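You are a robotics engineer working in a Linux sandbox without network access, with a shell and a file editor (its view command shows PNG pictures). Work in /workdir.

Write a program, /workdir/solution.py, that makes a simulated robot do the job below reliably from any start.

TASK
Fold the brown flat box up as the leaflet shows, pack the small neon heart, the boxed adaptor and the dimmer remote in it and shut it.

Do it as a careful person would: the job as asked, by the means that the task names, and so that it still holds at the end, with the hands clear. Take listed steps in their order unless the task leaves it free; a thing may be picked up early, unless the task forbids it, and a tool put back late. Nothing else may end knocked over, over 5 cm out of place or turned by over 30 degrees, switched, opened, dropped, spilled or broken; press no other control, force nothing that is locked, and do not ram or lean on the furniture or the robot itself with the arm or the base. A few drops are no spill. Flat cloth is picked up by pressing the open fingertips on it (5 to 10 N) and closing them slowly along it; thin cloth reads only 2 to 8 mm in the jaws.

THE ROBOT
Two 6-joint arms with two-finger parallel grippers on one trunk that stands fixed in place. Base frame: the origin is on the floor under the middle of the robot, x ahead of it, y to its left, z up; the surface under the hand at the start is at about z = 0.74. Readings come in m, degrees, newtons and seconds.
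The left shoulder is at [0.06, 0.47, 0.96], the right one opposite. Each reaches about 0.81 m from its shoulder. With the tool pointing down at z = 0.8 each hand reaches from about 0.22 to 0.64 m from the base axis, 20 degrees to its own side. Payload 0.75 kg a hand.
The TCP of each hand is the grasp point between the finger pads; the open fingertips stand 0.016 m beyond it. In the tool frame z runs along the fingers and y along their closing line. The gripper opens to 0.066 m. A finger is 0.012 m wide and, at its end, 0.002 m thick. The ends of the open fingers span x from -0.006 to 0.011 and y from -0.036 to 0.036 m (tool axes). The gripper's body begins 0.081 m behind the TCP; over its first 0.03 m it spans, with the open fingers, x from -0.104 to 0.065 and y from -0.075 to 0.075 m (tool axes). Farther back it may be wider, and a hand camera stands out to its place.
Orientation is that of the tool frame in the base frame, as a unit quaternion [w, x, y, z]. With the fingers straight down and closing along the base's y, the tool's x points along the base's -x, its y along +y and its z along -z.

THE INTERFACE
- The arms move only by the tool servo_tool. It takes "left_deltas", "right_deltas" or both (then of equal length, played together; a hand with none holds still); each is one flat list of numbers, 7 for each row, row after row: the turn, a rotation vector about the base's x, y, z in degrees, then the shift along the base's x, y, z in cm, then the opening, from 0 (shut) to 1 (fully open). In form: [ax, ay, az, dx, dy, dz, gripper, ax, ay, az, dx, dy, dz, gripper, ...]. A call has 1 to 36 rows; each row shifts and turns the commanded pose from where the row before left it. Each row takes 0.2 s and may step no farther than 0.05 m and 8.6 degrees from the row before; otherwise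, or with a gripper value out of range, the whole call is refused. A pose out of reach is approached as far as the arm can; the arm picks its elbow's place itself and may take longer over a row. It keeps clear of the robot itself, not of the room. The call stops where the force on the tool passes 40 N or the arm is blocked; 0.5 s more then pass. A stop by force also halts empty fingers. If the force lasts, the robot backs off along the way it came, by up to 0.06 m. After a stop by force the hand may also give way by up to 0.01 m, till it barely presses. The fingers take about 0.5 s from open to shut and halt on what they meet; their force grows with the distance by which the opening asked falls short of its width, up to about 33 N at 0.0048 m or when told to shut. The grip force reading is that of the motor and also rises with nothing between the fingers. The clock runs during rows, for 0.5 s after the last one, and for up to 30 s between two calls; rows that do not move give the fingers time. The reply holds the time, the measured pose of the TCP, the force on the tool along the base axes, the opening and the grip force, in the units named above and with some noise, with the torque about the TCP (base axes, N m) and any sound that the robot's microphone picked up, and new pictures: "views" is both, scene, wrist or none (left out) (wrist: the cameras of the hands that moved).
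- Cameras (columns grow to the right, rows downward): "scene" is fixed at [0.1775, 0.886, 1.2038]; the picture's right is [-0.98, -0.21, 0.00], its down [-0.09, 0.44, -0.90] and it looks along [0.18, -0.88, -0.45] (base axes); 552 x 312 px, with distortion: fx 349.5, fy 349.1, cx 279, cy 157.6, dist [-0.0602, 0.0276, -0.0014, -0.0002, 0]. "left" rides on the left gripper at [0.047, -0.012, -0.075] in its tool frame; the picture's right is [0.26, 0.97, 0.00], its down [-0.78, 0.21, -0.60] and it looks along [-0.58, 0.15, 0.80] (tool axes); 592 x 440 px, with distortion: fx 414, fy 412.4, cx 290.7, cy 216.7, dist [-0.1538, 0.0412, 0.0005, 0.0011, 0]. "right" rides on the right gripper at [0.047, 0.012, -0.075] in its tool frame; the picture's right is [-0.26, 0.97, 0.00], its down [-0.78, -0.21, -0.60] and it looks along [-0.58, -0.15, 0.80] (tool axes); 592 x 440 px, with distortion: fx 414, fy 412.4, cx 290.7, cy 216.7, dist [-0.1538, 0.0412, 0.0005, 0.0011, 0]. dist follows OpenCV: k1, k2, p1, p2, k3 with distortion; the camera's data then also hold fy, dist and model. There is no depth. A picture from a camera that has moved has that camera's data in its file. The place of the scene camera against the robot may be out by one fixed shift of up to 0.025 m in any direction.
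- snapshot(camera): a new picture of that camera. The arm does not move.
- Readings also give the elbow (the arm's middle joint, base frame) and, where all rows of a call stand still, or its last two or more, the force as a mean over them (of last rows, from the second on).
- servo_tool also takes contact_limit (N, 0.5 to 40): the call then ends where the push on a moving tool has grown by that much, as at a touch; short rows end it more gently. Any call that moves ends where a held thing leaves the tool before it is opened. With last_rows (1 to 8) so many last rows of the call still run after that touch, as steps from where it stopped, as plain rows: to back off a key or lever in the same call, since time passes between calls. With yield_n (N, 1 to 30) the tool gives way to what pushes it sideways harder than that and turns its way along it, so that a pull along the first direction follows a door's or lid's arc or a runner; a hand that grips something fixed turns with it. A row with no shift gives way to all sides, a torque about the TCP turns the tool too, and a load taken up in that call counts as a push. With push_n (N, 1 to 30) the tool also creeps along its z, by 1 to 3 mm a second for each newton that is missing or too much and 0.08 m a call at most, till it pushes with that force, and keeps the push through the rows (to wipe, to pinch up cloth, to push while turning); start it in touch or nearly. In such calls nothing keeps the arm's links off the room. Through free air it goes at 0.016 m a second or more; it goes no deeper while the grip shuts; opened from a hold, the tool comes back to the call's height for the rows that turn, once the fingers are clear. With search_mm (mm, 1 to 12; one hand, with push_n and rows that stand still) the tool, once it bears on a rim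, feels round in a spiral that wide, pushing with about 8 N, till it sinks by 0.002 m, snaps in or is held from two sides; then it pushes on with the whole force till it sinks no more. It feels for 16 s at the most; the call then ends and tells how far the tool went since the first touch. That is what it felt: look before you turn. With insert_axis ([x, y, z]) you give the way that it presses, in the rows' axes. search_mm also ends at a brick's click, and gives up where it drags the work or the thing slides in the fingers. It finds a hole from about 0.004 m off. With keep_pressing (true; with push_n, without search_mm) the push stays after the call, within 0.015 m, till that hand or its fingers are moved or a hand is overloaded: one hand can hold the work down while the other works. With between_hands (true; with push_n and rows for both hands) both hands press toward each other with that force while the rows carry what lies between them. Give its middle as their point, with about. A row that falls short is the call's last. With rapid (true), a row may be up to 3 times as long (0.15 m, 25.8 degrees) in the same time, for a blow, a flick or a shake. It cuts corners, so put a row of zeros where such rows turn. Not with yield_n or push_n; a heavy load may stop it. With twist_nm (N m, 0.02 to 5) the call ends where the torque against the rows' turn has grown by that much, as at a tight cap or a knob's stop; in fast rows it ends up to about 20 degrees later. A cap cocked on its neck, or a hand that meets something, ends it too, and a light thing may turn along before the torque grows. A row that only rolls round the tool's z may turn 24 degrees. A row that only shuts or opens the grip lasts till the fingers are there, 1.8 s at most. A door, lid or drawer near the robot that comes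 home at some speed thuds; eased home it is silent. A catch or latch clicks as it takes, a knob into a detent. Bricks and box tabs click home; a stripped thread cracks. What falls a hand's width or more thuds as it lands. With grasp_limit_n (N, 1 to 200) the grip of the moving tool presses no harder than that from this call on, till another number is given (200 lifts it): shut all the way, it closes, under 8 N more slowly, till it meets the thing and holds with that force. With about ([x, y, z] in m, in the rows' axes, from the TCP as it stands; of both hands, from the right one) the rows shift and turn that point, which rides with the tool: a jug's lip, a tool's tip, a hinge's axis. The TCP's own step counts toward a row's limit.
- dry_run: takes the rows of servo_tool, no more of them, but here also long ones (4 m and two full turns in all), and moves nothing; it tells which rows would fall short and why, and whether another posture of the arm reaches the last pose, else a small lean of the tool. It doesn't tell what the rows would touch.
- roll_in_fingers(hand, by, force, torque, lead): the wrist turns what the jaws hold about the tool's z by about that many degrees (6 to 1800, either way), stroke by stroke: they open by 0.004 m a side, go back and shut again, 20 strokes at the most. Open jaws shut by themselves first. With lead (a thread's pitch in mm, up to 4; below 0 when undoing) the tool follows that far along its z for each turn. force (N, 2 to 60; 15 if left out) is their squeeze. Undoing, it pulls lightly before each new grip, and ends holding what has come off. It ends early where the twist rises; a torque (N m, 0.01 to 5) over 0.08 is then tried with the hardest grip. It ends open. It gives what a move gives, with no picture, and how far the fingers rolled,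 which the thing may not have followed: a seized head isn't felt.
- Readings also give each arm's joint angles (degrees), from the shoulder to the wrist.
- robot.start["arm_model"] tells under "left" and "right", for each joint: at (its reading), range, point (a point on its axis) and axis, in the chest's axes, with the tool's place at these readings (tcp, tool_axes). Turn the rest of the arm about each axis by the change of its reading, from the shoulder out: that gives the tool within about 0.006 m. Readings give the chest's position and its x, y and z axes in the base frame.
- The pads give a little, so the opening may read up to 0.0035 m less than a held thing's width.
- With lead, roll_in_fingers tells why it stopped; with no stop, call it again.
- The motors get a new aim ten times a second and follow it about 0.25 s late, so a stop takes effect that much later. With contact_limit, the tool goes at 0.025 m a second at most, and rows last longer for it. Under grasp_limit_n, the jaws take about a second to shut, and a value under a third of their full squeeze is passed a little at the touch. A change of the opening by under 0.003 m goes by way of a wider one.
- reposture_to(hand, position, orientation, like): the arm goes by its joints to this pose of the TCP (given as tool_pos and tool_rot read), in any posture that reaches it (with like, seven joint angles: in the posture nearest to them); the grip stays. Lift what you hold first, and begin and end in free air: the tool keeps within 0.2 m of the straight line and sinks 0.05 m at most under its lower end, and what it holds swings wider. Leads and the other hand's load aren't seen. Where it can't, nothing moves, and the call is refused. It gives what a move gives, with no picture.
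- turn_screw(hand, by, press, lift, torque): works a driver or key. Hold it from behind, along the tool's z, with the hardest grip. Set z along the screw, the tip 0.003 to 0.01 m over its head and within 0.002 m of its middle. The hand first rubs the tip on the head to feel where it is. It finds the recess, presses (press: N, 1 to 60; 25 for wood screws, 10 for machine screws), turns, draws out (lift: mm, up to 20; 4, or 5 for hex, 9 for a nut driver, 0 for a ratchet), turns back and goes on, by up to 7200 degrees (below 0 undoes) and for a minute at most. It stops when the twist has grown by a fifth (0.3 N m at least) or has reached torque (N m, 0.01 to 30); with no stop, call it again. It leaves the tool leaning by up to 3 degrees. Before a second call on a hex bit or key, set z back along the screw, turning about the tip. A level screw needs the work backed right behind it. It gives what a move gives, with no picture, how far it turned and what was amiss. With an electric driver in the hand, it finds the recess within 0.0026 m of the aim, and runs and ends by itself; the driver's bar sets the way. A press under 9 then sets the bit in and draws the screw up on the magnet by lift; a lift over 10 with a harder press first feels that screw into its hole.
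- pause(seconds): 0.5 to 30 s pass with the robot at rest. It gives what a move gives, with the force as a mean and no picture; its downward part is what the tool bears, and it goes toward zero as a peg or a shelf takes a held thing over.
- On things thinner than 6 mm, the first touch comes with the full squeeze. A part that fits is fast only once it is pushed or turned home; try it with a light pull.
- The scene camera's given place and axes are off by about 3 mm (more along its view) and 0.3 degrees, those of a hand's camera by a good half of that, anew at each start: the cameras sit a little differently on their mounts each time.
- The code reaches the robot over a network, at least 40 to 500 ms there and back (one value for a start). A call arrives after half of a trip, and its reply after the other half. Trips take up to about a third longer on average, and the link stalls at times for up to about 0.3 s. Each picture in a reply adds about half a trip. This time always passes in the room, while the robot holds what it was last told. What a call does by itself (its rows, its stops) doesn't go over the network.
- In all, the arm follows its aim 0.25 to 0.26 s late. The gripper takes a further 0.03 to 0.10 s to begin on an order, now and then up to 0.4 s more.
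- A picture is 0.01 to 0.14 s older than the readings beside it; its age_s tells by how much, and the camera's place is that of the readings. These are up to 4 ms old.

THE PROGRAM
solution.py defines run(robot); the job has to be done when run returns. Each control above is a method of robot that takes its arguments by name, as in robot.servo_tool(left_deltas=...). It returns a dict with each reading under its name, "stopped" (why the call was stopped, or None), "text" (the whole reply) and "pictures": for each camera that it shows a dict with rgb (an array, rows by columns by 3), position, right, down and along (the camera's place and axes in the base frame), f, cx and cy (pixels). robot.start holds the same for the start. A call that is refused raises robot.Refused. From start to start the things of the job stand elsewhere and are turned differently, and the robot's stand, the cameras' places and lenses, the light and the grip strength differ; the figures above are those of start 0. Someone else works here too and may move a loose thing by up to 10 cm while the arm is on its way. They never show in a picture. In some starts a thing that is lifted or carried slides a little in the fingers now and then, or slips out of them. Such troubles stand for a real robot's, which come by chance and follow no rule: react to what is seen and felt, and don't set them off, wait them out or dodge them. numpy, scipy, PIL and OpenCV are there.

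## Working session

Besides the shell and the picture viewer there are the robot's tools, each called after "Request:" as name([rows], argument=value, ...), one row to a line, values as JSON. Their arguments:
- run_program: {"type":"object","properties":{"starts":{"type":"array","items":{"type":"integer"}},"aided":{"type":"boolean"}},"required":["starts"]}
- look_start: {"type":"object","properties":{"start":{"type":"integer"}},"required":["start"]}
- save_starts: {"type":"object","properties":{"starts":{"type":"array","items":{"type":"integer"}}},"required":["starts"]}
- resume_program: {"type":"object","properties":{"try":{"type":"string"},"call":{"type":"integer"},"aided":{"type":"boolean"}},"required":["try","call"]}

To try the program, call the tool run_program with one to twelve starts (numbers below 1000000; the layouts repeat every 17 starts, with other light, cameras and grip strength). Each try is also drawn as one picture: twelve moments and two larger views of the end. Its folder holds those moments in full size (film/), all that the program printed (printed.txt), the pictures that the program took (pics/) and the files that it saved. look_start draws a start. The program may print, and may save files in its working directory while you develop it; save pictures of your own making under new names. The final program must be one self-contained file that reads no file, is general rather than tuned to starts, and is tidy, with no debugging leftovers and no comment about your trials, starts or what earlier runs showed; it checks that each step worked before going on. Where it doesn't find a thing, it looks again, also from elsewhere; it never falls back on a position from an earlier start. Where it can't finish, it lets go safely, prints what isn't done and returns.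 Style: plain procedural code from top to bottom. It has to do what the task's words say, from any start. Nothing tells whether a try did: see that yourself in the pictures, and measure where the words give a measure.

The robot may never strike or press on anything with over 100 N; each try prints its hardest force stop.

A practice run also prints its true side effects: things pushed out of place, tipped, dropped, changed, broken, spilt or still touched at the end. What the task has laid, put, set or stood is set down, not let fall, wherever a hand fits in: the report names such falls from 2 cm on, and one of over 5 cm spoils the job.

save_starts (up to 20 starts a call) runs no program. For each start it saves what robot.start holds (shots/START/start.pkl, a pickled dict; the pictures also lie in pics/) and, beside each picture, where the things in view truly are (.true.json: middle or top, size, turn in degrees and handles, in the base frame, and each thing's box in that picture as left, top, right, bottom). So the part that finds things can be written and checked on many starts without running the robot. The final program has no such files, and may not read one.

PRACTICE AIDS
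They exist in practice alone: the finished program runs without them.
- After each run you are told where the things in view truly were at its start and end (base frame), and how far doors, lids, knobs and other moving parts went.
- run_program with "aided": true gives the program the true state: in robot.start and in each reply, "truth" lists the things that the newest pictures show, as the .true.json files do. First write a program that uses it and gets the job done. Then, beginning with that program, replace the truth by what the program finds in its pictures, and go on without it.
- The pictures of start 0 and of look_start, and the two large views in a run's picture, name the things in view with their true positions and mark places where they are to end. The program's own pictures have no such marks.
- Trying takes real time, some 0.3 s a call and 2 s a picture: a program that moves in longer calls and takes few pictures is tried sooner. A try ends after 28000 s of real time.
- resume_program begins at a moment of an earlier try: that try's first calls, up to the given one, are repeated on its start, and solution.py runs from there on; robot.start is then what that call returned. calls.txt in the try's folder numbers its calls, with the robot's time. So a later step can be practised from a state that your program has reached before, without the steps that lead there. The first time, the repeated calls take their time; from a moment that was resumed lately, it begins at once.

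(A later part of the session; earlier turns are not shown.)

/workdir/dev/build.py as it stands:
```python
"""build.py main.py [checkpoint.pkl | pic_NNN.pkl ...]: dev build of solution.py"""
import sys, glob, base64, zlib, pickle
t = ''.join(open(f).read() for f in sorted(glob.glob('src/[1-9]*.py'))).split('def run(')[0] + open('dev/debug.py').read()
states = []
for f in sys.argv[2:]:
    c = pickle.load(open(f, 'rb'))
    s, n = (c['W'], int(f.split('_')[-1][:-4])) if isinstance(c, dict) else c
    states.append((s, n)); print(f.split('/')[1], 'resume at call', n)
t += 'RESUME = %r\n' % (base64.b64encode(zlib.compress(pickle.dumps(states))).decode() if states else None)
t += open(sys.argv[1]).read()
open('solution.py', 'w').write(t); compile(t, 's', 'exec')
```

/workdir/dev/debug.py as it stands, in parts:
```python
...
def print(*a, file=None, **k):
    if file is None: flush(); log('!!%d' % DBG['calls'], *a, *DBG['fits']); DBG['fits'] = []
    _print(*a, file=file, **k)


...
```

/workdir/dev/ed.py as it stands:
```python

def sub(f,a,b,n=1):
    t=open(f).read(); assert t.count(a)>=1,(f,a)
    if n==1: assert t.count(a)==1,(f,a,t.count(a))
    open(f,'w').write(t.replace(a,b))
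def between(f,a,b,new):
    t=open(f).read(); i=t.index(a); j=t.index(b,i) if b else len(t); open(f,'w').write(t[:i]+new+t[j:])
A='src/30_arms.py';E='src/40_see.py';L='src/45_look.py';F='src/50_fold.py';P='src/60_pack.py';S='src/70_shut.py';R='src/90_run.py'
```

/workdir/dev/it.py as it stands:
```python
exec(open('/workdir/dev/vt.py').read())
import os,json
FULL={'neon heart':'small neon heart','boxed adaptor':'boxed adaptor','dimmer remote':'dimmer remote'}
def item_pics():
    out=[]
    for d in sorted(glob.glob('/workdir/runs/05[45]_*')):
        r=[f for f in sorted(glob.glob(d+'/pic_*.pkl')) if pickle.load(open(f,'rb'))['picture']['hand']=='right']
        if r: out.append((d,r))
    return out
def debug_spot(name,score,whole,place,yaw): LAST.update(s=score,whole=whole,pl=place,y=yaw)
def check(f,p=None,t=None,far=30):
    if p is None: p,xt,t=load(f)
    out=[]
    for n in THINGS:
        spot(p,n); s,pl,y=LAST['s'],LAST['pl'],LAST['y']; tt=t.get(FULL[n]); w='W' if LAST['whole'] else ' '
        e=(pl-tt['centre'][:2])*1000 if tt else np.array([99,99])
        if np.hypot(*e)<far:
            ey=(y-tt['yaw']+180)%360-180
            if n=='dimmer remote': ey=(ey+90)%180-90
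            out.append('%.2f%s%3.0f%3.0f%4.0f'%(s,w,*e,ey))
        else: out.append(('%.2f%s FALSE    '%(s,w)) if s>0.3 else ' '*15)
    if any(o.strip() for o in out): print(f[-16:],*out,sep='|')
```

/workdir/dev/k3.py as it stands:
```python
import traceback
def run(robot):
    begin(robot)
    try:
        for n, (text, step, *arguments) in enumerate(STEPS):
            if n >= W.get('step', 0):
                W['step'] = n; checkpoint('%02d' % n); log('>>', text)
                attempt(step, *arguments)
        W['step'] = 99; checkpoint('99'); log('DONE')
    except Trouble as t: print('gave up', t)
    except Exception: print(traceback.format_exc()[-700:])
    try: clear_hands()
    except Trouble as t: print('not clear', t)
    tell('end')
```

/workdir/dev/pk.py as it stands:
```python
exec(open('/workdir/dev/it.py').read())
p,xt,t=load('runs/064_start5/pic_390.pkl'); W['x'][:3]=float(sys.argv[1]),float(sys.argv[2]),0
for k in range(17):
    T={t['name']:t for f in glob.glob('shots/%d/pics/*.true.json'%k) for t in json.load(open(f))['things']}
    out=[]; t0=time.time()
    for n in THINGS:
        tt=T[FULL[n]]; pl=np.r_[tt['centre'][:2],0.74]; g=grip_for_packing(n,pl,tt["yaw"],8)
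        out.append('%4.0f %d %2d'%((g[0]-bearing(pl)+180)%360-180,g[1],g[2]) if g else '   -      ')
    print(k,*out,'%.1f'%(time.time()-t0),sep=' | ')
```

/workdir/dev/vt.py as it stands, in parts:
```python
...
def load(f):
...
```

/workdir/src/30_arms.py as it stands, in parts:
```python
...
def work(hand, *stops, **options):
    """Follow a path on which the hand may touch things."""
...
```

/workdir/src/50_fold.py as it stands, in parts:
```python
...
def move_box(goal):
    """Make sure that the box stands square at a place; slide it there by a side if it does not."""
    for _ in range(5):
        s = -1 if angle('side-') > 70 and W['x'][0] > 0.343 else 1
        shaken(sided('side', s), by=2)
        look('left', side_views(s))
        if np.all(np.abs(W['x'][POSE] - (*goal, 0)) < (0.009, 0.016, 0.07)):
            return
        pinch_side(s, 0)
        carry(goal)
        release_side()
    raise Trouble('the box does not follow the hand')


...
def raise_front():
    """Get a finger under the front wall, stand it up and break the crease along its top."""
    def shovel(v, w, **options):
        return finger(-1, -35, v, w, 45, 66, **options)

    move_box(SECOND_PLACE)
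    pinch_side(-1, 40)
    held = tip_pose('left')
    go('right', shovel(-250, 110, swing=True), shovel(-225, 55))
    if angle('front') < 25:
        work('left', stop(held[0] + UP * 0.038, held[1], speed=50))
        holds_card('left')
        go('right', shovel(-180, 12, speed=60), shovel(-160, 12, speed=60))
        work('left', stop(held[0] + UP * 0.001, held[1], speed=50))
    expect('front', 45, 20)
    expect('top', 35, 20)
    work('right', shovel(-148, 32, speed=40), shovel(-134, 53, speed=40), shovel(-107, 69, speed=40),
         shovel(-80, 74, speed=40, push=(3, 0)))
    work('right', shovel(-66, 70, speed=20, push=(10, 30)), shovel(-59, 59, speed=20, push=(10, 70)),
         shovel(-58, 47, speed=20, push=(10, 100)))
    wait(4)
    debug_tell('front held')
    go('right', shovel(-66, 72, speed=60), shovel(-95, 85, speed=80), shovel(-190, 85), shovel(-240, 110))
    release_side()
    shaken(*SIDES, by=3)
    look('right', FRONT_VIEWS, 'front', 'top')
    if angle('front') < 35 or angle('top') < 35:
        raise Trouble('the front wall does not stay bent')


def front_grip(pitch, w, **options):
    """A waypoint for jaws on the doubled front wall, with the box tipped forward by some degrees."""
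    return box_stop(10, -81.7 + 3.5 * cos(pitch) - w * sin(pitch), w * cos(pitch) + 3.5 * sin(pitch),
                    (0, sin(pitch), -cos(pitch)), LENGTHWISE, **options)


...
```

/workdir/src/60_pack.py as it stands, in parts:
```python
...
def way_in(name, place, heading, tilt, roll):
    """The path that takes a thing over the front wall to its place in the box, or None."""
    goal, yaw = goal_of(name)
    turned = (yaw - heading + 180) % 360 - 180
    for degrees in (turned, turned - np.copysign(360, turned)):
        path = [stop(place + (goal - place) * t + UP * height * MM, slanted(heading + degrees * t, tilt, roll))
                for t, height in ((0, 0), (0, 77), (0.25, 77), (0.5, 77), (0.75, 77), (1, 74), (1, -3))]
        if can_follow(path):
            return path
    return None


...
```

```bash
cd /workdir && for d in runs/073_start{1,7,9,12,15,16} runs/075_start{17,19,20,21,23,25,27,30,31}; do echo "$d $(grep -o 'side[+-]=[89][0-9/]*' $d/log.txt | head -2 | tr '\n' ' ') $(grep -o 'front=[0-9/]* top=[0-9/]* r' $d/log.txt | head -1) $(sed -n '/locking/,/far back/p' $d/log.txt | grep -o 'jaws [0-9.]*' | cut -d' ' -f2 | tr '\n' ' ')"; done; python3 - <<'E'
import pickle,glob
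for st in (1,7,9,12,15,16):
    out=[]
    for f in sorted(glob.glob('/workdir/runs/073_start%d/pic_*.pkl'%st)):
        c=pickle.load(open(f,'rb')); t=c['truth'] or {}
        if c['W'].get('step') in (8,9,10) and 'side+' in t: out.append('%d:%.1f/%s'%(c['W']['step'],t['side+']['now'],t.get('front ear+',{}).get('now')))
    print(st,*out[:7])
E
```

```text
runs/073_start1 side+=85/84 side-=85/84  front=50/49 top=56/56 r 1.9 19.7 18.9 17.8 17.2 16.6 1.9 8.4 
runs/073_start7 side+=8/8 side+=85/84  front=51/51 top=59/56 r 2.0 20.7 19.0 8.5 
runs/073_start9 side+=84/83 side-=85/84  front=52/51 top=58/56 r 2.0 20.1 11.2 8.5 
runs/073_start12 side+=85/84 side-=85/84   1.6 16.8 8.4 
runs/073_start15 side+=84/83 side-=85/84  front=50/51 top=44/43 r 1.6 9.6 8.4 
runs/073_start16 side+=84/83 side-=85/84   1.8 10.1 8.3 
runs/075_start17 side+=85 side-=85  front=51 top=43 r 1.9 1.9 20.6 8.4 
runs/075_start19 side+=8 side+=85  front=50 top=42 r 1.8 1.8 8.3 
runs/075_start20 side+=85 side-=85  front=51 top=56 r 1.9 1.9 9.4 
runs/075_start21 side+=85 side-=85  front=53 top=57 r 2.0 2.0 18.7 9.4 
runs/075_start23 side+=9 side+=83  front=51 top=35 r 1.9 1.9 22.6 21.4 19.9 16.8 13.2 2.2 8.6 
runs/075_start25 side+=84 side-=85  front=51 top=60 r 2.0 2.0 21.2 18.3 9.3 
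runs/075_start27 side+=83 side-=85  front=51 top=48 r 2.1 2.1 22.7 21.8 19.4 15.5 12.6 2.1 8.5 
runs/075_start30 side+=85 side-=85  front=53 top=49 r 2.0 2.0 9.7 8.4 
runs/075_start31 side+=84 side-=85  front=51 top=50 r 1.9 1.9 20.5 19.5 18.9 18.6 17.3 1.9 8.6 
1 8:83.6/85.8 8:83.5/85.8 8:83.7/85.9 9:83.7/85.9 9:83.6/85.9 10:83.6/85.9 10:83.5/85.8
7 8:83.7/85.3 8:83.7/85.4 8:83.7/85.4 9:83.7/85.4 9:83.6/85.3 10:83.6/85.3 10:83.5/85.3
9 8:83.1/85.1 8:83.2/85.2 9:83.2/85.2 9:83.1/85.1 10:83.1/85.1 10:89.1/89.6
12 8:83.8/85.0 8:83.9/85.1 9:83.9/85.1 9:83.6/85.0 10:83.6/85.0 10:83.5/85.0 10:89.8/89.6
15 8:83.5/85.5 8:83.5/85.5 9:83.5/85.5 9:83.4/85.5 10:83.4/85.5 10:83.4/85.4 10:89.0/89.6
16 8:83.3/84.9 8:83.2/84.9 8:83.4/85.0 9:83.4/85.0 9:83.2/85.0 10:83.2/85.0 10:83.2/85.0
```

```bash
cd /workdir && cat > tmp/e.py <<'E'
exec(open('dev/ed.py').read())
sub(F,"shovel(-58, 47, speed=20, push=(10, 100))","shovel(-58, 48, speed=20, push=(6, 100))")
sub(F,'''    for _ in range(5):
        work('right', front_grip(2, 17, gap=min(25''','''    for _ in range(7):
        work('right', front_grip(2, 17, gap=min(25''')
sub(L,"tries=3","tries=4")
sub(P,"((0, 0), (0, 77), (0.25, 77), (0.5, 77), (0.75, 77), (1, 74), (1, -3))","((0, 0), (0, 80), (0.25, 84), (0.5, 84), (0.75, 84), (1, 77), (1, -3))")
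E
python3 tmp/e.py; python3 dev/pk.py 0.354 0.088 | grep -c " - "; python3 dev/build.py dev/k3.py
```

```text
6
```

Request:
run_program(starts=[38,44,39,45,35,41,43,46,49,50])

```text
start 38: the program ran to its end; ended at 1084 s after 498 calls; force stops 0; side effects: none; picture: runs/078_start38/film.png
truly, at the start (base frame, m): brown flat box middle [0.391, 0.135, 0.741], turned -10.0 degrees; small neon heart middle [0.578, -0.184, 0.749], turned 95.0 degrees; brown flat box inside top [0.391, 0.137, 0.743], turned -10.0 degrees; boxed adaptor middle [0.445, -0.15, 0.752], turned -106.0 degrees; dimmer remote middle [0.322, -0.143, 0.748], turned -102.0 degrees; brown flat box inner wall middle [0.363, -0.03, 0.741], turned to -0.0 degrees (shut 90.0, open 0.0); pink light bar middle [0.34, -0.355, 0.749], turned -90.0 degrees; slotted deck middle [0.475, -0.35, 0.773], turned -90.0 degrees; brown flat box wall top middle [0.368, -0.001, 0.741], turned to -0.0 degrees (shut 90.0, open 0.0); green light bar middle [0.295, -0.355, 0.749], turned -90.0 degrees; deck rest middle [0.475, -0.35, 0.75], turned -90.0 degrees; brown flat box front wall middle [0.373, 0.028, 0.741], turned to -0.0 degrees (shut 90.0, open 0.0); blue light bar middle [0.25, -0.355, 0.749], turned -90.0 degrees; brown flat box left side middle [0.27, 0.156, 0.741], turned to 0.0 degrees (shut 90.0, open 0.0); brown flat box right front ear middle [0.494, 0.009, 0.741], turned to -0.0 degrees (shut 90.0, open 0.0); brown flat box left front ear middle [0.252, 0.05, 0.741], turned to -0.0 degrees (shut 90.0, open 0.0)
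truly, at the end (base frame, m): brown flat box middle [0.352, 0.064, 0.741], turned 2.0 degrees; boxed adaptor middle [0.394, 0.063, 0.755], turned -88.0 degrees; pink light bar middle [0.34, -0.355, 0.749], turned -90.0 degrees; green light bar middle [0.295, -0.355, 0.749], turned -90.0 degrees; blue light bar middle [0.25, -0.355, 0.749], turned -90.0 degrees; slotted deck middle [0.475, -0.35, 0.773], turned -90.0 degrees; deck rest middle [0.475, -0.35, 0.75], turned -90.0 degrees; brown flat box wall top middle [0.355, -0.015, 0.794], turned to 93.0 degrees (shut 90.0, open 0.0); brown flat box front wall middle [0.355, -0.018, 0.768], turned to 89.5 degrees (shut 90.0, open 0.0); brown flat box inner wall middle [0.355, -0.011, 0.768], turned to 86.3 degrees (shut 90.0, open 0.0); brown flat box lid flap middle [0.355, -0.006, 0.769], turned to 86.2 degrees (shut 90.0, open 0.0); brown flat box right front ear middle [0.422, -0.012, 0.768], turned to 89.6 degrees (shut 90.0, open 0.0); thumb nut middle [0.26, -0.485, 0.747], turned 90.0 degrees; brown flat box back wall middle [0.349, 0.147, 0.768], turned to 87.7 degrees (shut 90.0, open 0.0); brown flat box left back ear middle [0.282, 0.14, 0.768], turned to 89.5 degrees (shut 90.0, open 0.0); brown flat box right back ear middle [0.417, 0.145, 0.768], turned to 89.5 degrees (shut 90.0, open 0.0)
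truly, parts that move: brown flat box inner wall turns from 90 (shut) to 0 (open) degrees: -0 at the start, -0 to 109.4 on the way, 86.3 at the end; brown flat box wall top turns from 90 (shut) to 0 (open) degrees: -0 at the start, -0.1 to 98.2 on the way, 93 at the end; brown flat box front wall turns from 90 (shut) to 0 (open) degrees: -0 at the start, -2.5 to 91.4 on the way, 89.5 at the end; brown flat box left side turns from 90 (shut) to 0 (open) degrees: 0 at the start, 0 to 142.2 on the way, 90.1 at the end; brown flat box right front ear turns from 90 (shut) to 0 (open) degrees: -0 at the start, -10.1 to 147.9 on the way, 89.6 at the end; brown flat box left front ear turns from 90 (shut) to 0 (open) degrees: -0 at the start, -12.7 to 151 on the way, 89.6 at the end; brown flat box back wall turns from 90 (shut) to 0 (open) degrees: -0 at the start, -1.7 to 90.5 on the way, 87.7 at the end; brown flat box left back ear turns from 90 (shut) to 0 (open) degrees: 0 at the start, -12.9 to 149.1 on the way, 89.5 at the end
Once more, because the dimmer remote is not in the hand

start 44: the program ran to its end; ended at 1132 s after 504 calls; force stops 0; side effects: none; picture: runs/078_start44/film.png
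truly, at the start (base frame, m): brown flat box middle [0.373, 0.114, 0.741], turned -7.0 degrees; small neon heart middle [0.565, -0.19, 0.749], turned 134.0 degrees; brown flat box inside top [0.373, 0.116, 0.743], turned -7.0 degrees; boxed adaptor middle [0.468, -0.15, 0.752], turned -102.0 degrees; dimmer remote middle [0.302, -0.223, 0.748], turned -89.0 degrees; brown flat box inner wall middle [0.352, -0.052, 0.741], turned to -0.0 degrees (shut 90.0, open 0.0); green light bar middle [0.345, -0.405, 0.749], turned -90.0 degrees; pink light bar middle [0.39, -0.405, 0.749], turned -90.0 degrees; blue light bar middle [0.3, -0.405, 0.749], turned -90.0 degrees; brown flat box left side middle [0.25, 0.129, 0.741], turned to -0.0 degrees (shut 90.0, open 0.0); brown flat box wall top middle [0.356, -0.023, 0.741], turned to -0.0 degrees (shut 90.0, open 0.0); brown flat box front wall middle [0.36, 0.006, 0.741], turned to -0.0 degrees (shut 90.0, open 0.0); brown flat box back wall middle [0.386, 0.221, 0.741], turned to -0.0 degrees (shut 90.0, open 0.0); brown flat box left front ear middle [0.238, 0.022, 0.741], turned to -0.0 degrees (shut 90.0, open 0.0); brown flat box left back ear middle [0.263, 0.235, 0.741], turned to 0.0 degrees (shut 90.0, open 0.0); brown flat box right side middle [0.495, 0.099, 0.741], turned to 0.0 degrees (shut 90.0, open 0.0)
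truly, at the end (base frame, m): brown flat box middle [0.346, 0.05, 0.741], turned -1.0 degrees; small neon heart middle [0.316, 0.089, 0.752], turned -91.0 degrees; boxed adaptor middle [0.389, 0.053, 0.755], turned -91.0 degrees; green light bar middle [0.345, -0.405, 0.749], turned -90.0 degrees; blue light bar middle [0.3, -0.405, 0.749], turned -90.0 degrees; brown flat box wall top middle [0.345, -0.028, 0.794], turned to 92.6 degrees (shut 90.0, open 0.0); pink light bar middle [0.39, -0.405, 0.749], turned -90.0 degrees; brown flat box front wall middle [0.345, -0.032, 0.768], turned to 89.5 degrees (shut 90.0, open 0.0); brown flat box lid flap middle [0.345, -0.02, 0.773], turned to 87.5 degrees (shut 90.0, open 0.0); brown flat box inner wall middle [0.345, -0.025, 0.768], turned to 86.6 degrees (shut 90.0, open 0.0); brown flat box right front ear middle [0.413, -0.029, 0.768], turned to 89.6 degrees (shut 90.0, open 0.0); slotted deck middle [0.576, -0.352, 0.773], turned -83.0 degrees; brown flat box back wall middle [0.347, 0.133, 0.768], turned to 87.6 degrees (shut 90.0, open 0.0); deck rest middle [0.576, -0.351, 0.75], turned -83.0 degrees; brown flat box left back ear middle [0.28, 0.129, 0.768], turned to 89.5 degrees (shut 90.0, open 0.0); brown flat box lid middle [0.346, 0.057, 0.795], turned to 92.1 degrees (shut 90.0, open 0.0)
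truly, parts that move: brown flat box inner wall turns from 90 (shut) to 0 (open) degrees: -0 at the start, -0 to 110.2 on the way, 86.6 at the end; brown flat box left side turns from 90 (shut) to 0 (open) degrees: -0 at the start, -0 to 142.3 on the way, 90 at the end; brown flat box wall top turns from 90 (shut) to 0 (open) degrees: -0 at the start, -0.4 to 98.3 on the way, 92.6 at the end; brown flat box front wall turns from 90 (shut) to 0 (open) degrees: -0 at the start, -1 to 91.3 on the way, 89.5 at the end; brown flat box back wall turns from 90 (shut) to 0 (open) degrees: -0 at the start, -1.9 to 90.5 on the way, 87.6 at the end; brown flat box left front ear turns from 90 (shut) to 0 (open) degrees: -0 at the start, -12.8 to 149.8 on the way, 89.6 at the end; brown flat box left back ear turns from 90 (shut) to 0 (open) degrees: 0 at the start, -13 to 148.6 on the way, 89.5 at the end; brown flat box right side turns from 90 (shut) to 0 (open) degrees: 0 at the start, 0 to 140.9 on the way, 89.7 at the end
Once more, because the inner wall does not come down

start 39: the program ran to its end; ended at 862 s after 438 calls; force stops 0; side effects: none; picture: runs/078_start39/film.png
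truly, at the start (base frame, m): brown flat box middle [0.328, 0.222, 0.741], turned -36.0 degrees; small neon heart middle [0.538, 0.046, 0.749], turned 112.0 degrees; brown flat box inside top [0.329, 0.223, 0.743], turned -36.0 degrees; boxed adaptor middle [0.353, -0.083, 0.752], turned -92.0 degrees; dimmer remote middle [0.247, -0.056, 0.748], turned -119.0 degrees; brown flat box right front ear middle [0.365, 0.062, 0.741], turned to -0.0 degrees (shut 90.0, open 0.0); brown flat box inner wall middle [0.23, 0.086, 0.741], turned to -0.0 degrees (shut 90.0, open 0.0); brown flat box wall top middle [0.247, 0.11, 0.741], turned to -0.0 degrees (shut 90.0, open 0.0); brown flat box back wall middle [0.392, 0.309, 0.741], turned to -0.0 degrees (shut 90.0, open 0.0); brown flat box front wall middle [0.265, 0.134, 0.741], turned to -0.0 degrees (shut 90.0, open 0.0); brown flat box right side middle [0.428, 0.149, 0.741], turned to 0.0 degrees (shut 90.0, open 0.0); brown flat box right back ear middle [0.491, 0.236, 0.741], turned to 0.0 degrees (shut 90.0, open 0.0); brown flat box left side middle [0.229, 0.294, 0.741], turned to 0.0 degrees (shut 90.0, open 0.0); brown flat box left back ear middle [0.292, 0.381, 0.741], turned to 0.0 degrees (shut 90.0, open 0.0); brown flat box lid middle [0.453, 0.392, 0.741], turned to 0.0 degrees (shut 90.0, open 0.0); brown flat box right lid wing middle [0.545, 0.329, 0.741], turned to 0.0 degrees (shut 90.0, open 0.0)
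truly, at the end (base frame, m): brown flat box middle [0.338, 0.063, 0.741], turned 0.0 degrees; small neon heart middle [0.538, 0.046, 0.749], turned 112.0 degrees; brown flat box inside top [0.338, 0.065, 0.743], turned 0.0 degrees; boxed adaptor middle [0.356, -0.077, 0.752], turned -88.0 degrees; dimmer remote middle [0.247, -0.056, 0.748], turned -119.0 degrees; brown flat box lid flap middle [0.338, 0.373, 0.742], turned to 0.2 degrees (shut 90.0, open 0.0); pink light bar middle [0.29, -0.305, 0.749], turned -90.0 degrees; slotted deck middle [0.425, -0.3, 0.773], turned -90.0 degrees; deck rest middle [0.425, -0.3, 0.75], turned -90.0 degrees; brown flat box lid middle [0.338, 0.275, 0.741], turned to -0.0 degrees (shut 90.0, open 0.0); brown flat box left lid wing middle [0.226, 0.278, 0.742], turned to 0.5 degrees (shut 90.0, open 0.0); brown flat box wall top middle [0.337, -0.015, 0.795], turned to 78.3 degrees (shut 90.0, open 0.0); brown flat box right lid wing middle [0.451, 0.278, 0.742], turned to 0.3 degrees (shut 90.0, open 0.0); brown flat box front wall middle [0.337, -0.018, 0.768], turned to 89.6 degrees (shut 90.0, open 0.0); brown flat box left back ear middle [0.241, 0.171, 0.768], turned to -0.7 degrees (shut 90.0, open 0.0); brown flat box right back ear middle [0.435, 0.171, 0.768], turned to -0.6 degrees (shut 90.0, open 0.0)
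truly, parts that move: brown flat box right front ear turns from 90 (shut) to 0 (open) degrees: -0 at the start, -6.7 to 148.8 on the way, 89.6 at the end; brown flat box inner wall turns from 90 (shut) to 0 (open) degrees: -0 at the start, -0 to 112.8 on the way, 100.7 at the end; brown flat box wall top turns from 90 (shut) to 0 (open) degrees: -0 at the start, -0.3 to 98.2 on the way, 78.3 at the end; brown flat box back wall turns from 90 (shut) to 0 (open) degrees: -0 at the start, -1.5 to 2 on the way, -0 at the end; brown flat box front wall turns from 90 (shut) to 0 (open) degrees: -0 at the start, -1.9 to 91.6 on the way, 89.6 at the end; brown flat box right side turns from 90 (shut) to 0 (open) degrees: 0 at the start, 0 to 139.3 on the way, 88.7 at the end; brown flat box right back ear turns from 90 (shut) to 0 (open) degrees: 0 at the start, -6.8 to 0 on the way, -0.6 at the end; brown flat box left side turns from 90 (shut) to 0 (open) degrees: 0 at the start, 0 to 141.5 on the way, 89.7 at the end
Once more, because the front wall does not stay bent
Once more, because the inner wall does not come down
Once more, because the tabs do not click home
Once more, because the tabs do not click home
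gave up the tabs do not click home

start 45: the program ran to its end; ended at 985 s after 517 calls; force stops 2, the hardest at 40 N; side effects: none; picture: runs/078_start45/film.png
truly, at the start (base frame, m): brown flat box middle [0.265, 0.179, 0.741], turned -3.0 degrees; small neon heart middle [0.427, -0.03, 0.749], turned -77.0 degrees; brown flat box inside top [0.266, 0.181, 0.743], turned -3.0 degrees; boxed adaptor middle [0.576, 0.003, 0.752], turned 60.0 degrees; dimmer remote middle [0.322, -0.125, 0.748], turned 158.0 degrees; leaflet middle [0.64, 0.346, 0.873], turned -85.0 degrees; brown flat box right back ear middle [0.394, 0.28, 0.741], turned to 0.0 degrees (shut 90.0, open 0.0); brown flat box right lid wing middle [0.39, 0.387, 0.741], turned to 0.0 degrees (shut 90.0, open 0.0); brown flat box inner wall middle [0.256, 0.012, 0.741], turned to -0.0 degrees (shut 90.0, open 0.0); brown flat box wall top middle [0.258, 0.041, 0.741], turned to -0.0 degrees (shut 90.0, open 0.0); brown flat box right side middle [0.388, 0.172, 0.741], turned to 0.0 degrees (shut 90.0, open 0.0); brown flat box back wall middle [0.272, 0.287, 0.741], turned to -0.0 degrees (shut 90.0, open 0.0); brown flat box front wall middle [0.259, 0.071, 0.741], turned to -0.0 degrees (shut 90.0, open 0.0); brown flat box lid middle [0.277, 0.39, 0.741], turned to 0.0 degrees (shut 90.0, open 0.0); brown flat box right front ear middle [0.382, 0.065, 0.741], turned to -0.0 degrees (shut 90.0, open 0.0); pink light bar middle [0.29, -0.305, 0.749], turned -90.0 degrees
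truly, at the end (base frame, m): brown flat box middle [0.354, 0.066, 0.741], turned -1.0 degrees; small neon heart middle [0.324, 0.105, 0.752], turned -91.0 degrees; boxed adaptor middle [0.393, 0.065, 0.755], turned 89.0 degrees; slotted deck middle [0.425, -0.3, 0.773], turned -90.0 degrees; pink light bar middle [0.29, -0.305, 0.749], turned -90.0 degrees; deck rest middle [0.425, -0.3, 0.75], turned -90.0 degrees; green light bar middle [0.245, -0.305, 0.749], turned -90.0 degrees; brown flat box wall top middle [0.353, -0.012, 0.794], turned to 92.0 degrees (shut 90.0, open 0.0); brown flat box front wall middle [0.353, -0.016, 0.768], turned to 89.5 degrees (shut 90.0, open 0.0); brown flat box inner wall middle [0.353, -0.009, 0.768], turned to 87.7 degrees (shut 90.0, open 0.0); brown flat box lid flap middle [0.353, -0.004, 0.772], turned to 86.6 degrees (shut 90.0, open 0.0); brown flat box right front ear middle [0.42, -0.013, 0.768], turned to 89.6 degrees (shut 90.0, open 0.0); brown flat box back wall middle [0.354, 0.149, 0.768], turned to 87.6 degrees (shut 90.0, open 0.0); leaflet middle [0.641, 0.346, 0.873], turned -86.0 degrees; brown flat box left back ear middle [0.287, 0.145, 0.768], turned to 89.5 degrees (shut 90.0, open 0.0); brown flat box right back ear middle [0.422, 0.144, 0.768], turned to 89.5 degrees (shut 90.0, open 0.0)
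truly, parts that move: brown flat box right back ear turns from 90 (shut) to 0 (open) degrees: 0 at the start, -10.8 to 149.2 on the way, 89.5 at the end; brown flat box right lid wing turns from 90 (shut) to 0 (open) degrees: 0 at the start, -0.5 to 148.8 on the way, 88.3 at the end; brown flat box inner wall turns from 90 (shut) to 0 (open) degrees: -0 at the start, -0 to 109.3 on the way, 87.7 at the end; brown flat box wall top turns from 90 (shut) to 0 (open) degrees: -0 at the start, -0.2 to 97.6 on the way, 92 at the end; brown flat box right side turns from 90 (shut) to 0 (open) degrees: 0 at the start, 0 to 141.3 on the way, 89.4 at the end; brown flat box back wall turns from 90 (shut) to 0 (open) degrees: -0 at the start, -1.7 to 90.5 on the way, 87.6 at the end; brown flat box front wall turns from 90 (shut) to 0 (open) degrees: -0 at the start, -2.6 to 90.9 on the way, 89.5 at the end; brown flat box lid turns from 90 (shut) to 0 (open) degrees: 0 at the start, -5.8 to 92.8 on the way, 92.6 at the end
Once more, because the left hand was stopped (stopped in row 5 (left hand): the force on the tool passed its limit at 40 N (the readings are from after the stop); the commanded pose is now the measured one)
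Once more, because the left hand was stopped (stopped in row 3 (left hand): the force on the tool passed its limit at 40 N (the readings are from after the stop); the commanded pose is now the measured one)

start 35: the program ran to its end; ended at 1055 s after 463 calls; force stops 0; side effects: none; picture: runs/078_start35/film.png
truly, at the start (base frame, m): brown flat box middle [0.327, 0.14, 0.741], turned -3.0 degrees; small neon heart middle [0.603, -0.098, 0.749], turned -126.0 degrees; brown flat box inside top [0.327, 0.142, 0.743], turned -3.0 degrees; boxed adaptor middle [0.449, -0.095, 0.752], turned -95.0 degrees; dimmer remote middle [0.349, -0.185, 0.748], turned 143.0 degrees; brown flat box back wall middle [0.332, 0.248, 0.741], turned to -0.0 degrees (shut 90.0, open 0.0); brown flat box left side middle [0.204, 0.147, 0.741], turned to -0.0 degrees (shut 90.0, open 0.0); brown flat box front wall middle [0.321, 0.032, 0.741], turned to -0.0 degrees (shut 90.0, open 0.0); brown flat box right side middle [0.45, 0.134, 0.741], turned to 0.0 degrees (shut 90.0, open 0.0); brown flat box inner wall middle [0.318, -0.027, 0.741], turned to -0.0 degrees (shut 90.0, open 0.0); brown flat box wall top middle [0.319, 0.002, 0.741], turned to -0.0 degrees (shut 90.0, open 0.0); brown flat box left back ear middle [0.209, 0.254, 0.741], turned to 0.0 degrees (shut 90.0, open 0.0); brown flat box right back ear middle [0.455, 0.241, 0.741], turned to 0.0 degrees (shut 90.0, open 0.0); brown flat box left front ear middle [0.198, 0.039, 0.741], turned to -0.0 degrees (shut 90.0, open 0.0); brown flat box right front ear middle [0.444, 0.026, 0.741], turned to -0.0 degrees (shut 90.0, open 0.0); brown flat box lid middle [0.338, 0.351, 0.741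], turned to 0.0 degrees (shut 90.0, open 0.0)
truly, at the end (base frame, m): brown flat box middle [0.347, 0.068, 0.741], turned -2.0 degrees; small neon heart middle [0.323, 0.109, 0.752], turned -92.0 degrees; boxed adaptor middle [0.386, 0.069, 0.755], turned -92.0 degrees; pink light bar middle [0.34, -0.355, 0.749], turned -90.0 degrees; green light bar middle [0.295, -0.355, 0.749], turned -90.0 degrees; blue light bar middle [0.25, -0.355, 0.749], turned -90.0 degrees; slotted deck middle [0.475, -0.35, 0.773], turned -90.0 degrees; deck rest middle [0.475, -0.35, 0.75], turned -90.0 degrees; brown flat box wall top middle [0.344, -0.01, 0.795], turned to 90.1 degrees (shut 90.0, open 0.0); brown flat box inner wall middle [0.344, -0.006, 0.768], turned to 89.1 degrees (shut 90.0, open 0.0); brown flat box lid flap middle [0.344, -0.002, 0.772], turned to 87.2 degrees (shut 90.0, open 0.0); thumb nut middle [0.26, -0.485, 0.747], turned 90.0 degrees; brown flat box back wall middle [0.35, 0.151, 0.768], turned to 87.6 degrees (shut 90.0, open 0.0); brown flat box right front ear middle [0.412, -0.013, 0.768], turned to 89.6 degrees (shut 90.0, open 0.0); brown flat box left back ear middle [0.283, 0.149, 0.768], turned to 89.5 degrees (shut 90.0, open 0.0); brown flat box right back ear middle [0.418, 0.144, 0.768], turned to 89.5 degrees (shut 90.0, open 0.0)
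truly, parts that move: brown flat box back wall turns from 90 (shut) to 0 (open) degrees: -0 at the start, -1.6 to 90.5 on the way, 87.6 at the end; brown flat box left side turns from 90 (shut) to 0 (open) degrees: -0 at the start, -0 to 142.1 on the way, 89.7 at the end; brown flat box front wall turns from 90 (shut) to 0 (open) degrees: -0 at the start, -1.4 to 91.3 on the way, 89.5 at the end; brown flat box right side turns from 90 (shut) to 0 (open) degrees: 0 at the start, 0 to 141.7 on the way, 89.4 at the end; brown flat box inner wall turns from 90 (shut) to 0 (open) degrees: -0 at the start, -0 to 109.3 on the way, 89.1 at the end; brown flat box wall top turns from 90 (shut) to 0 (open) degrees: -0 at the start, -0.1 to 97.6 on the way, 90.1 at the end; brown flat box left back ear turns from 90 (shut) to 0 (open) degrees: 0 at the start, -12.7 to 149.5 on the way, 89.5 at the end; brown flat box right back ear turns from 90 (shut) to 0 (open) degrees: 0 at the start, -0.9 to 149.6 on the way, 89.5 at the end

start 41: the program ran to its end; ended at 986 s after 498 calls; force stops 1, the hardest at 40 N; side effects: none; picture: runs/078_start41/film.png
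truly, at the start (base frame, m): brown flat box middle [0.524, 0.222, 0.741], turned 4.0 degrees; small neon heart middle [0.595, -0.13, 0.749], turned -83.0 degrees; brown flat box inside top [0.524, 0.223, 0.743], turned 4.0 degrees; boxed adaptor middle [0.461, -0.067, 0.752], turned -85.0 degrees; dimmer remote middle [0.311, -0.088, 0.748], turned 136.0 degrees; brown flat box left side middle [0.401, 0.214, 0.741], turned to 0.0 degrees (shut 90.0, open 0.0); brown flat box left front ear middle [0.408, 0.106, 0.741], turned to -0.0 degrees (shut 90.0, open 0.0); brown flat box left back ear middle [0.394, 0.321, 0.741], turned to 0.0 degrees (shut 90.0, open 0.0); brown flat box front wall middle [0.531, 0.114, 0.741], turned to -0.0 degrees (shut 90.0, open 0.0); brown flat box wall top middle [0.533, 0.084, 0.741], turned to -0.0 degrees (shut 90.0, open 0.0); brown flat box inner wall middle [0.535, 0.054, 0.741], turned to -0.0 degrees (shut 90.0, open 0.0); brown flat box back wall middle [0.517, 0.33, 0.741], turned to -0.0 degrees (shut 90.0, open 0.0); blue light bar middle [0.3, -0.305, 0.749], turned -90.0 degrees; green light bar middle [0.345, -0.305, 0.749], turned -90.0 degrees; brown flat box left lid wing middle [0.398, 0.428, 0.741], turned to 0.0 degrees (shut 90.0, open 0.0); pink light bar middle [0.39, -0.305, 0.749], turned -90.0 degrees
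truly, at the end (base frame, m): brown flat box middle [0.351, 0.059, 0.741], turned -1.0 degrees; small neon heart middle [0.319, 0.099, 0.752], turned -92.0 degrees; boxed adaptor middle [0.39, 0.058, 0.755], turned -92.0 degrees; green light bar middle [0.345, -0.305, 0.749], turned -90.0 degrees; blue light bar middle [0.3, -0.305, 0.749], turned -90.0 degrees; pink light bar middle [0.39, -0.305, 0.749], turned -90.0 degrees; slotted deck middle [0.525, -0.3, 0.773], turned -90.0 degrees; thumb nut middle [0.31, -0.435, 0.747], turned 90.0 degrees; brown flat box wall top middle [0.349, -0.019, 0.794], turned to 91.4 degrees (shut 90.0, open 0.0); deck rest middle [0.525, -0.3, 0.75], turned -90.0 degrees; brown flat box front wall middle [0.349, -0.023, 0.768], turned to 89.5 degrees (shut 90.0, open 0.0); brown flat box lid flap middle [0.349, -0.011, 0.776], turned to 88.4 degrees (shut 90.0, open 0.0); brown flat box inner wall middle [0.349, -0.016, 0.768], turned to 87.8 degrees (shut 90.0, open 0.0); brown flat box right front ear middle [0.417, -0.021, 0.768], turned to 89.6 degrees (shut 90.0, open 0.0); brown flat box back wall middle [0.353, 0.142, 0.768], turned to 87.5 degrees (shut 90.0, open 0.0); brown flat box left back ear middle [0.286, 0.139, 0.768], turned to 89.5 degrees (shut 90.0, open 0.0)
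truly, parts that move: brown flat box left side turns from 90 (shut) to 0 (open) degrees: 0 at the start, 0 to 142.1 on the way, 89.5 at the end; brown flat box left front ear turns from 90 (shut) to 0 (open) degrees: -0 at the start, -12.5 to 148.8 on the way, 89.6 at the end; brown flat box left back ear turns from 90 (shut) to 0 (open) degrees: 0 at the start, -12.7 to 149.4 on the way, 89.5 at the end; brown flat box front wall turns from 90 (shut) to 0 (open) degrees: -0 at the start, -3.3 to 90.9 on the way, 89.5 at the end; brown flat box wall top turns from 90 (shut) to 0 (open) degrees: -0 at the start, -0.1 to 97.6 on the way, 91.4 at the end; brown flat box inner wall turns from 90 (shut) to 0 (open) degrees: -0 at the start, -0 to 108.9 on the way, 87.8 at the end; brown flat box back wall turns from 90 (shut) to 0 (open) degrees: -0 at the start, -1.7 to 90.5 on the way, 87.5 at the end; brown flat box left lid wing turns from 90 (shut) to 0 (open) degrees: 0 at the start, 0 to 148.3 on the way, 88 at the end
Once more, because the left hand was stopped (stopped in row 3 (left hand): the force on the tool passed its limit at 40 N (the readings are from after the stop); the commanded pose is now the measured one)

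start 43: the program ran to its end; ended at 1074 s after 482 calls; force stops 0; side effects: none; picture: runs/078_start43/film.png
truly, at the start (base frame, m): brown flat box middle [0.329, 0.088, 0.741], turned -21.0 degrees; small neon heart middle [0.499, -0.189, 0.749], turned -158.0 degrees; brown flat box inside top [0.33, 0.09, 0.743], turned -21.0 degrees; boxed adaptor middle [0.4, -0.228, 0.752], turned -95.0 degrees; dimmer remote middle [0.284, -0.242, 0.748], turned 80.0 degrees; brown flat box front wall middle [0.29, -0.013, 0.741], turned to -0.0 degrees (shut 90.0, open 0.0); brown flat box right side middle [0.444, 0.044, 0.741], turned to 0.0 degrees (shut 90.0, open 0.0); brown flat box wall top middle [0.28, -0.041, 0.741], turned to -0.0 degrees (shut 90.0, open 0.0); brown flat box right front ear middle [0.406, -0.056, 0.741], turned to -0.0 degrees (shut 90.0, open 0.0); brown flat box back wall middle [0.368, 0.189, 0.741], turned to -0.0 degrees (shut 90.0, open 0.0); slotted deck middle [0.425, -0.45, 0.773], turned -90.0 degrees; brown flat box inner wall middle [0.269, -0.068, 0.741], turned to -0.0 degrees (shut 90.0, open 0.0); brown flat box left side middle [0.214, 0.132, 0.741], turned to 0.0 degrees (shut 90.0, open 0.0); brown flat box right back ear middle [0.483, 0.145, 0.741], turned to 0.0 degrees (shut 90.0, open 0.0); deck rest middle [0.425, -0.45, 0.75], turned -90.0 degrees; brown flat box left front ear middle [0.176, 0.032, 0.741], turned to -0.0 degrees (shut 90.0, open 0.0)
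truly, at the end (base frame, m): brown flat box middle [0.353, 0.075, 0.741], turned 0.0 degrees; small neon heart middle [0.322, 0.114, 0.752], turned -89.0 degrees; boxed adaptor middle [0.393, 0.083, 0.755], turned -90.0 degrees; slotted deck middle [0.425, -0.45, 0.773], turned -90.0 degrees; brown flat box wall top middle [0.353, -0.004, 0.794], turned to 92.1 degrees (shut 90.0, open 0.0); pink light bar middle [0.29, -0.455, 0.749], turned -90.0 degrees; deck rest middle [0.425, -0.45, 0.75], turned -90.0 degrees; green light bar middle [0.245, -0.455, 0.749], turned -90.0 degrees; brown flat box front wall middle [0.353, -0.007, 0.768], turned to 89.5 degrees (shut 90.0, open 0.0); brown flat box inner wall middle [0.353, 0.0, 0.768], turned to 87.1 degrees (shut 90.0, open 0.0); brown flat box back wall middle [0.353, 0.157, 0.768], turned to 87.6 degrees (shut 90.0, open 0.0); brown flat box lid flap middle [0.353, 0.004, 0.771], turned to 86.9 degrees (shut 90.0, open 0.0); brown flat box right front ear middle [0.42, -0.004, 0.768], turned to 89.6 degrees (shut 90.0, open 0.0); brown flat box left back ear middle [0.285, 0.153, 0.768], turned to 89.5 degrees (shut 90.0, open 0.0); blue light bar middle [0.2, -0.455, 0.749], turned -90.0 degrees; brown flat box right back ear middle [0.42, 0.153, 0.768], turned to 89.5 degrees (shut 90.0, open 0.0)
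truly, parts that move: brown flat box front wall turns from 90 (shut) to 0 (open) degrees: -0 at the start, -2.2 to 91.4 on the way, 89.5 at the end; brown flat box right side turns from 90 (shut) to 0 (open) degrees: 0 at the start, 0 to 139.9 on the way, 89.5 at the end; brown flat box wall top turns from 90 (shut) to 0 (open) degrees: -0 at the start, -0.1 to 97.8 on the way, 92.1 at the end; brown flat box right front ear turns from 90 (shut) to 0 (open) degrees: -0 at the start, -7.6 to 149.1 on the way, 89.6 at the end; brown flat box back wall turns from 90 (shut) to 0 (open) degrees: -0 at the start, -1.7 to 90.5 on the way, 87.6 at the end; brown flat box inner wall turns from 90 (shut) to 0 (open) degrees: -0 at the start, -0 to 106.3 on the way, 87.1 at the end; brown flat box left side turns from 90 (shut) to 0 (open) degrees: 0 at the start, 0 to 142.8 on the way, 89.5 at the end; brown flat box right back ear turns from 90 (shut) to 0 (open) degrees: 0 at the start, -1 to 149.6 on the way, 89.5 at the end
Once more, because the neon heart is not where it was

start 46: the program ran to its end; ended at 1049 s after 533 calls; force stops 0; side effects: none; picture: runs/078_start46/film.png
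truly, at the start (base frame, m): brown flat box middle [0.386, 0.145, 0.741], turned 23.0 degrees; small neon heart middle [0.584, -0.079, 0.749], turned 102.0 degrees; brown flat box inside top [0.385, 0.147, 0.743], turned 23.0 degrees; boxed adaptor middle [0.425, -0.162, 0.752], turned -47.0 degrees; dimmer remote middle [0.263, -0.098, 0.748], turned 23.0 degrees; brown flat box back wall middle [0.343, 0.245, 0.741], turned to -0.0 degrees (shut 90.0, open 0.0); brown flat box left back ear middle [0.23, 0.195, 0.741], turned to 0.0 degrees (shut 90.0, open 0.0); brown flat box left side middle [0.273, 0.096, 0.741], turned to 0.0 degrees (shut 90.0, open 0.0); brown flat box left front ear middle [0.316, -0.002, 0.741], turned to -0.0 degrees (shut 90.0, open 0.0); green light bar middle [0.295, -0.355, 0.749], turned -90.0 degrees; pink light bar middle [0.34, -0.355, 0.749], turned -90.0 degrees; brown flat box lid middle [0.302, 0.339, 0.741], turned to -0.0 degrees (shut 90.0, open 0.0); blue light bar middle [0.25, -0.355, 0.749], turned -90.0 degrees; brown flat box left lid wing middle [0.197, 0.298, 0.741], turned to 0.0 degrees (shut 90.0, open 0.0); brown flat box inner wall middle [0.452, -0.009, 0.741], turned to -0.0 degrees (shut 90.0, open 0.0); brown flat box front wall middle [0.429, 0.046, 0.741], turned to -0.0 degrees (shut 90.0, open 0.0)
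truly, at the end (base frame, m): brown flat box middle [0.35, 0.071, 0.741], turned -1.0 degrees; boxed adaptor middle [0.39, 0.075, 0.755], turned 88.0 degrees; pink light bar middle [0.34, -0.355, 0.749], turned -90.0 degrees; green light bar middle [0.295, -0.355, 0.749], turned -90.0 degrees; blue light bar middle [0.25, -0.355, 0.749], turned -90.0 degrees; slotted deck middle [0.475, -0.35, 0.773], turned -90.0 degrees; deck rest middle [0.475, -0.35, 0.75], turned -90.0 degrees; brown flat box wall top middle [0.348, -0.007, 0.794], turned to 91.0 degrees (shut 90.0, open 0.0); brown flat box front wall middle [0.348, -0.011, 0.768], turned to 89.5 degrees (shut 90.0, open 0.0); brown flat box inner wall middle [0.348, -0.003, 0.768], turned to 88.3 degrees (shut 90.0, open 0.0); brown flat box lid flap middle [0.349, 0.001, 0.771], turned to 86.7 degrees (shut 90.0, open 0.0); brown flat box right front ear middle [0.416, -0.009, 0.768], turned to 89.6 degrees (shut 90.0, open 0.0); brown flat box back wall middle [0.352, 0.154, 0.768], turned to 87.6 degrees (shut 90.0, open 0.0); thumb nut middle [0.26, -0.485, 0.747], turned 90.0 degrees; brown flat box left back ear middle [0.284, 0.151, 0.768], turned to 89.5 degrees (shut 90.0, open 0.0); brown flat box right back ear middle [0.419, 0.148, 0.768], turned to 89.5 degrees (shut 90.0, open 0.0)
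truly, parts that move: brown flat box back wall turns from 90 (shut) to 0 (open) degrees: -0 at the start, -1.7 to 90.5 on the way, 87.6 at the end; brown flat box left back ear turns from 90 (shut) to 0 (open) degrees: 0 at the start, -12.9 to 149.3 on the way, 89.5 at the end; brown flat box left side turns from 90 (shut) to 0 (open) degrees: 0 at the start, 0 to 142.2 on the way, 89.4 at the end; brown flat box left front ear turns from 90 (shut) to 0 (open) degrees: -0 at the start, -12.7 to 148.3 on the way, 89.6 at the end; brown flat box lid turns from 90 (shut) to 0 (open) degrees: -0 at the start, -4.1 to 93 on the way, 93 at the end; brown flat box left lid wing turns from 90 (shut) to 0 (open) degrees: 0 at the start, 0 to 147.6 on the way, 88 at the end; brown flat box inner wall turns from 90 (shut) to 0 (open) degrees: -0 at the start, -0 to 109.9 on the way, 88.3 at the end; brown flat box front wall turns from 90 (shut) to 0 (open) degrees: -0 at the start, -2.7 to 90.5 on the way, 89.5 at the end
Once more, because the inner wall does not come down

start 49: the program ran to its end; ended at 961 s after 489 calls; force stops 0; side effects: none; picture: runs/078_start49/film.png
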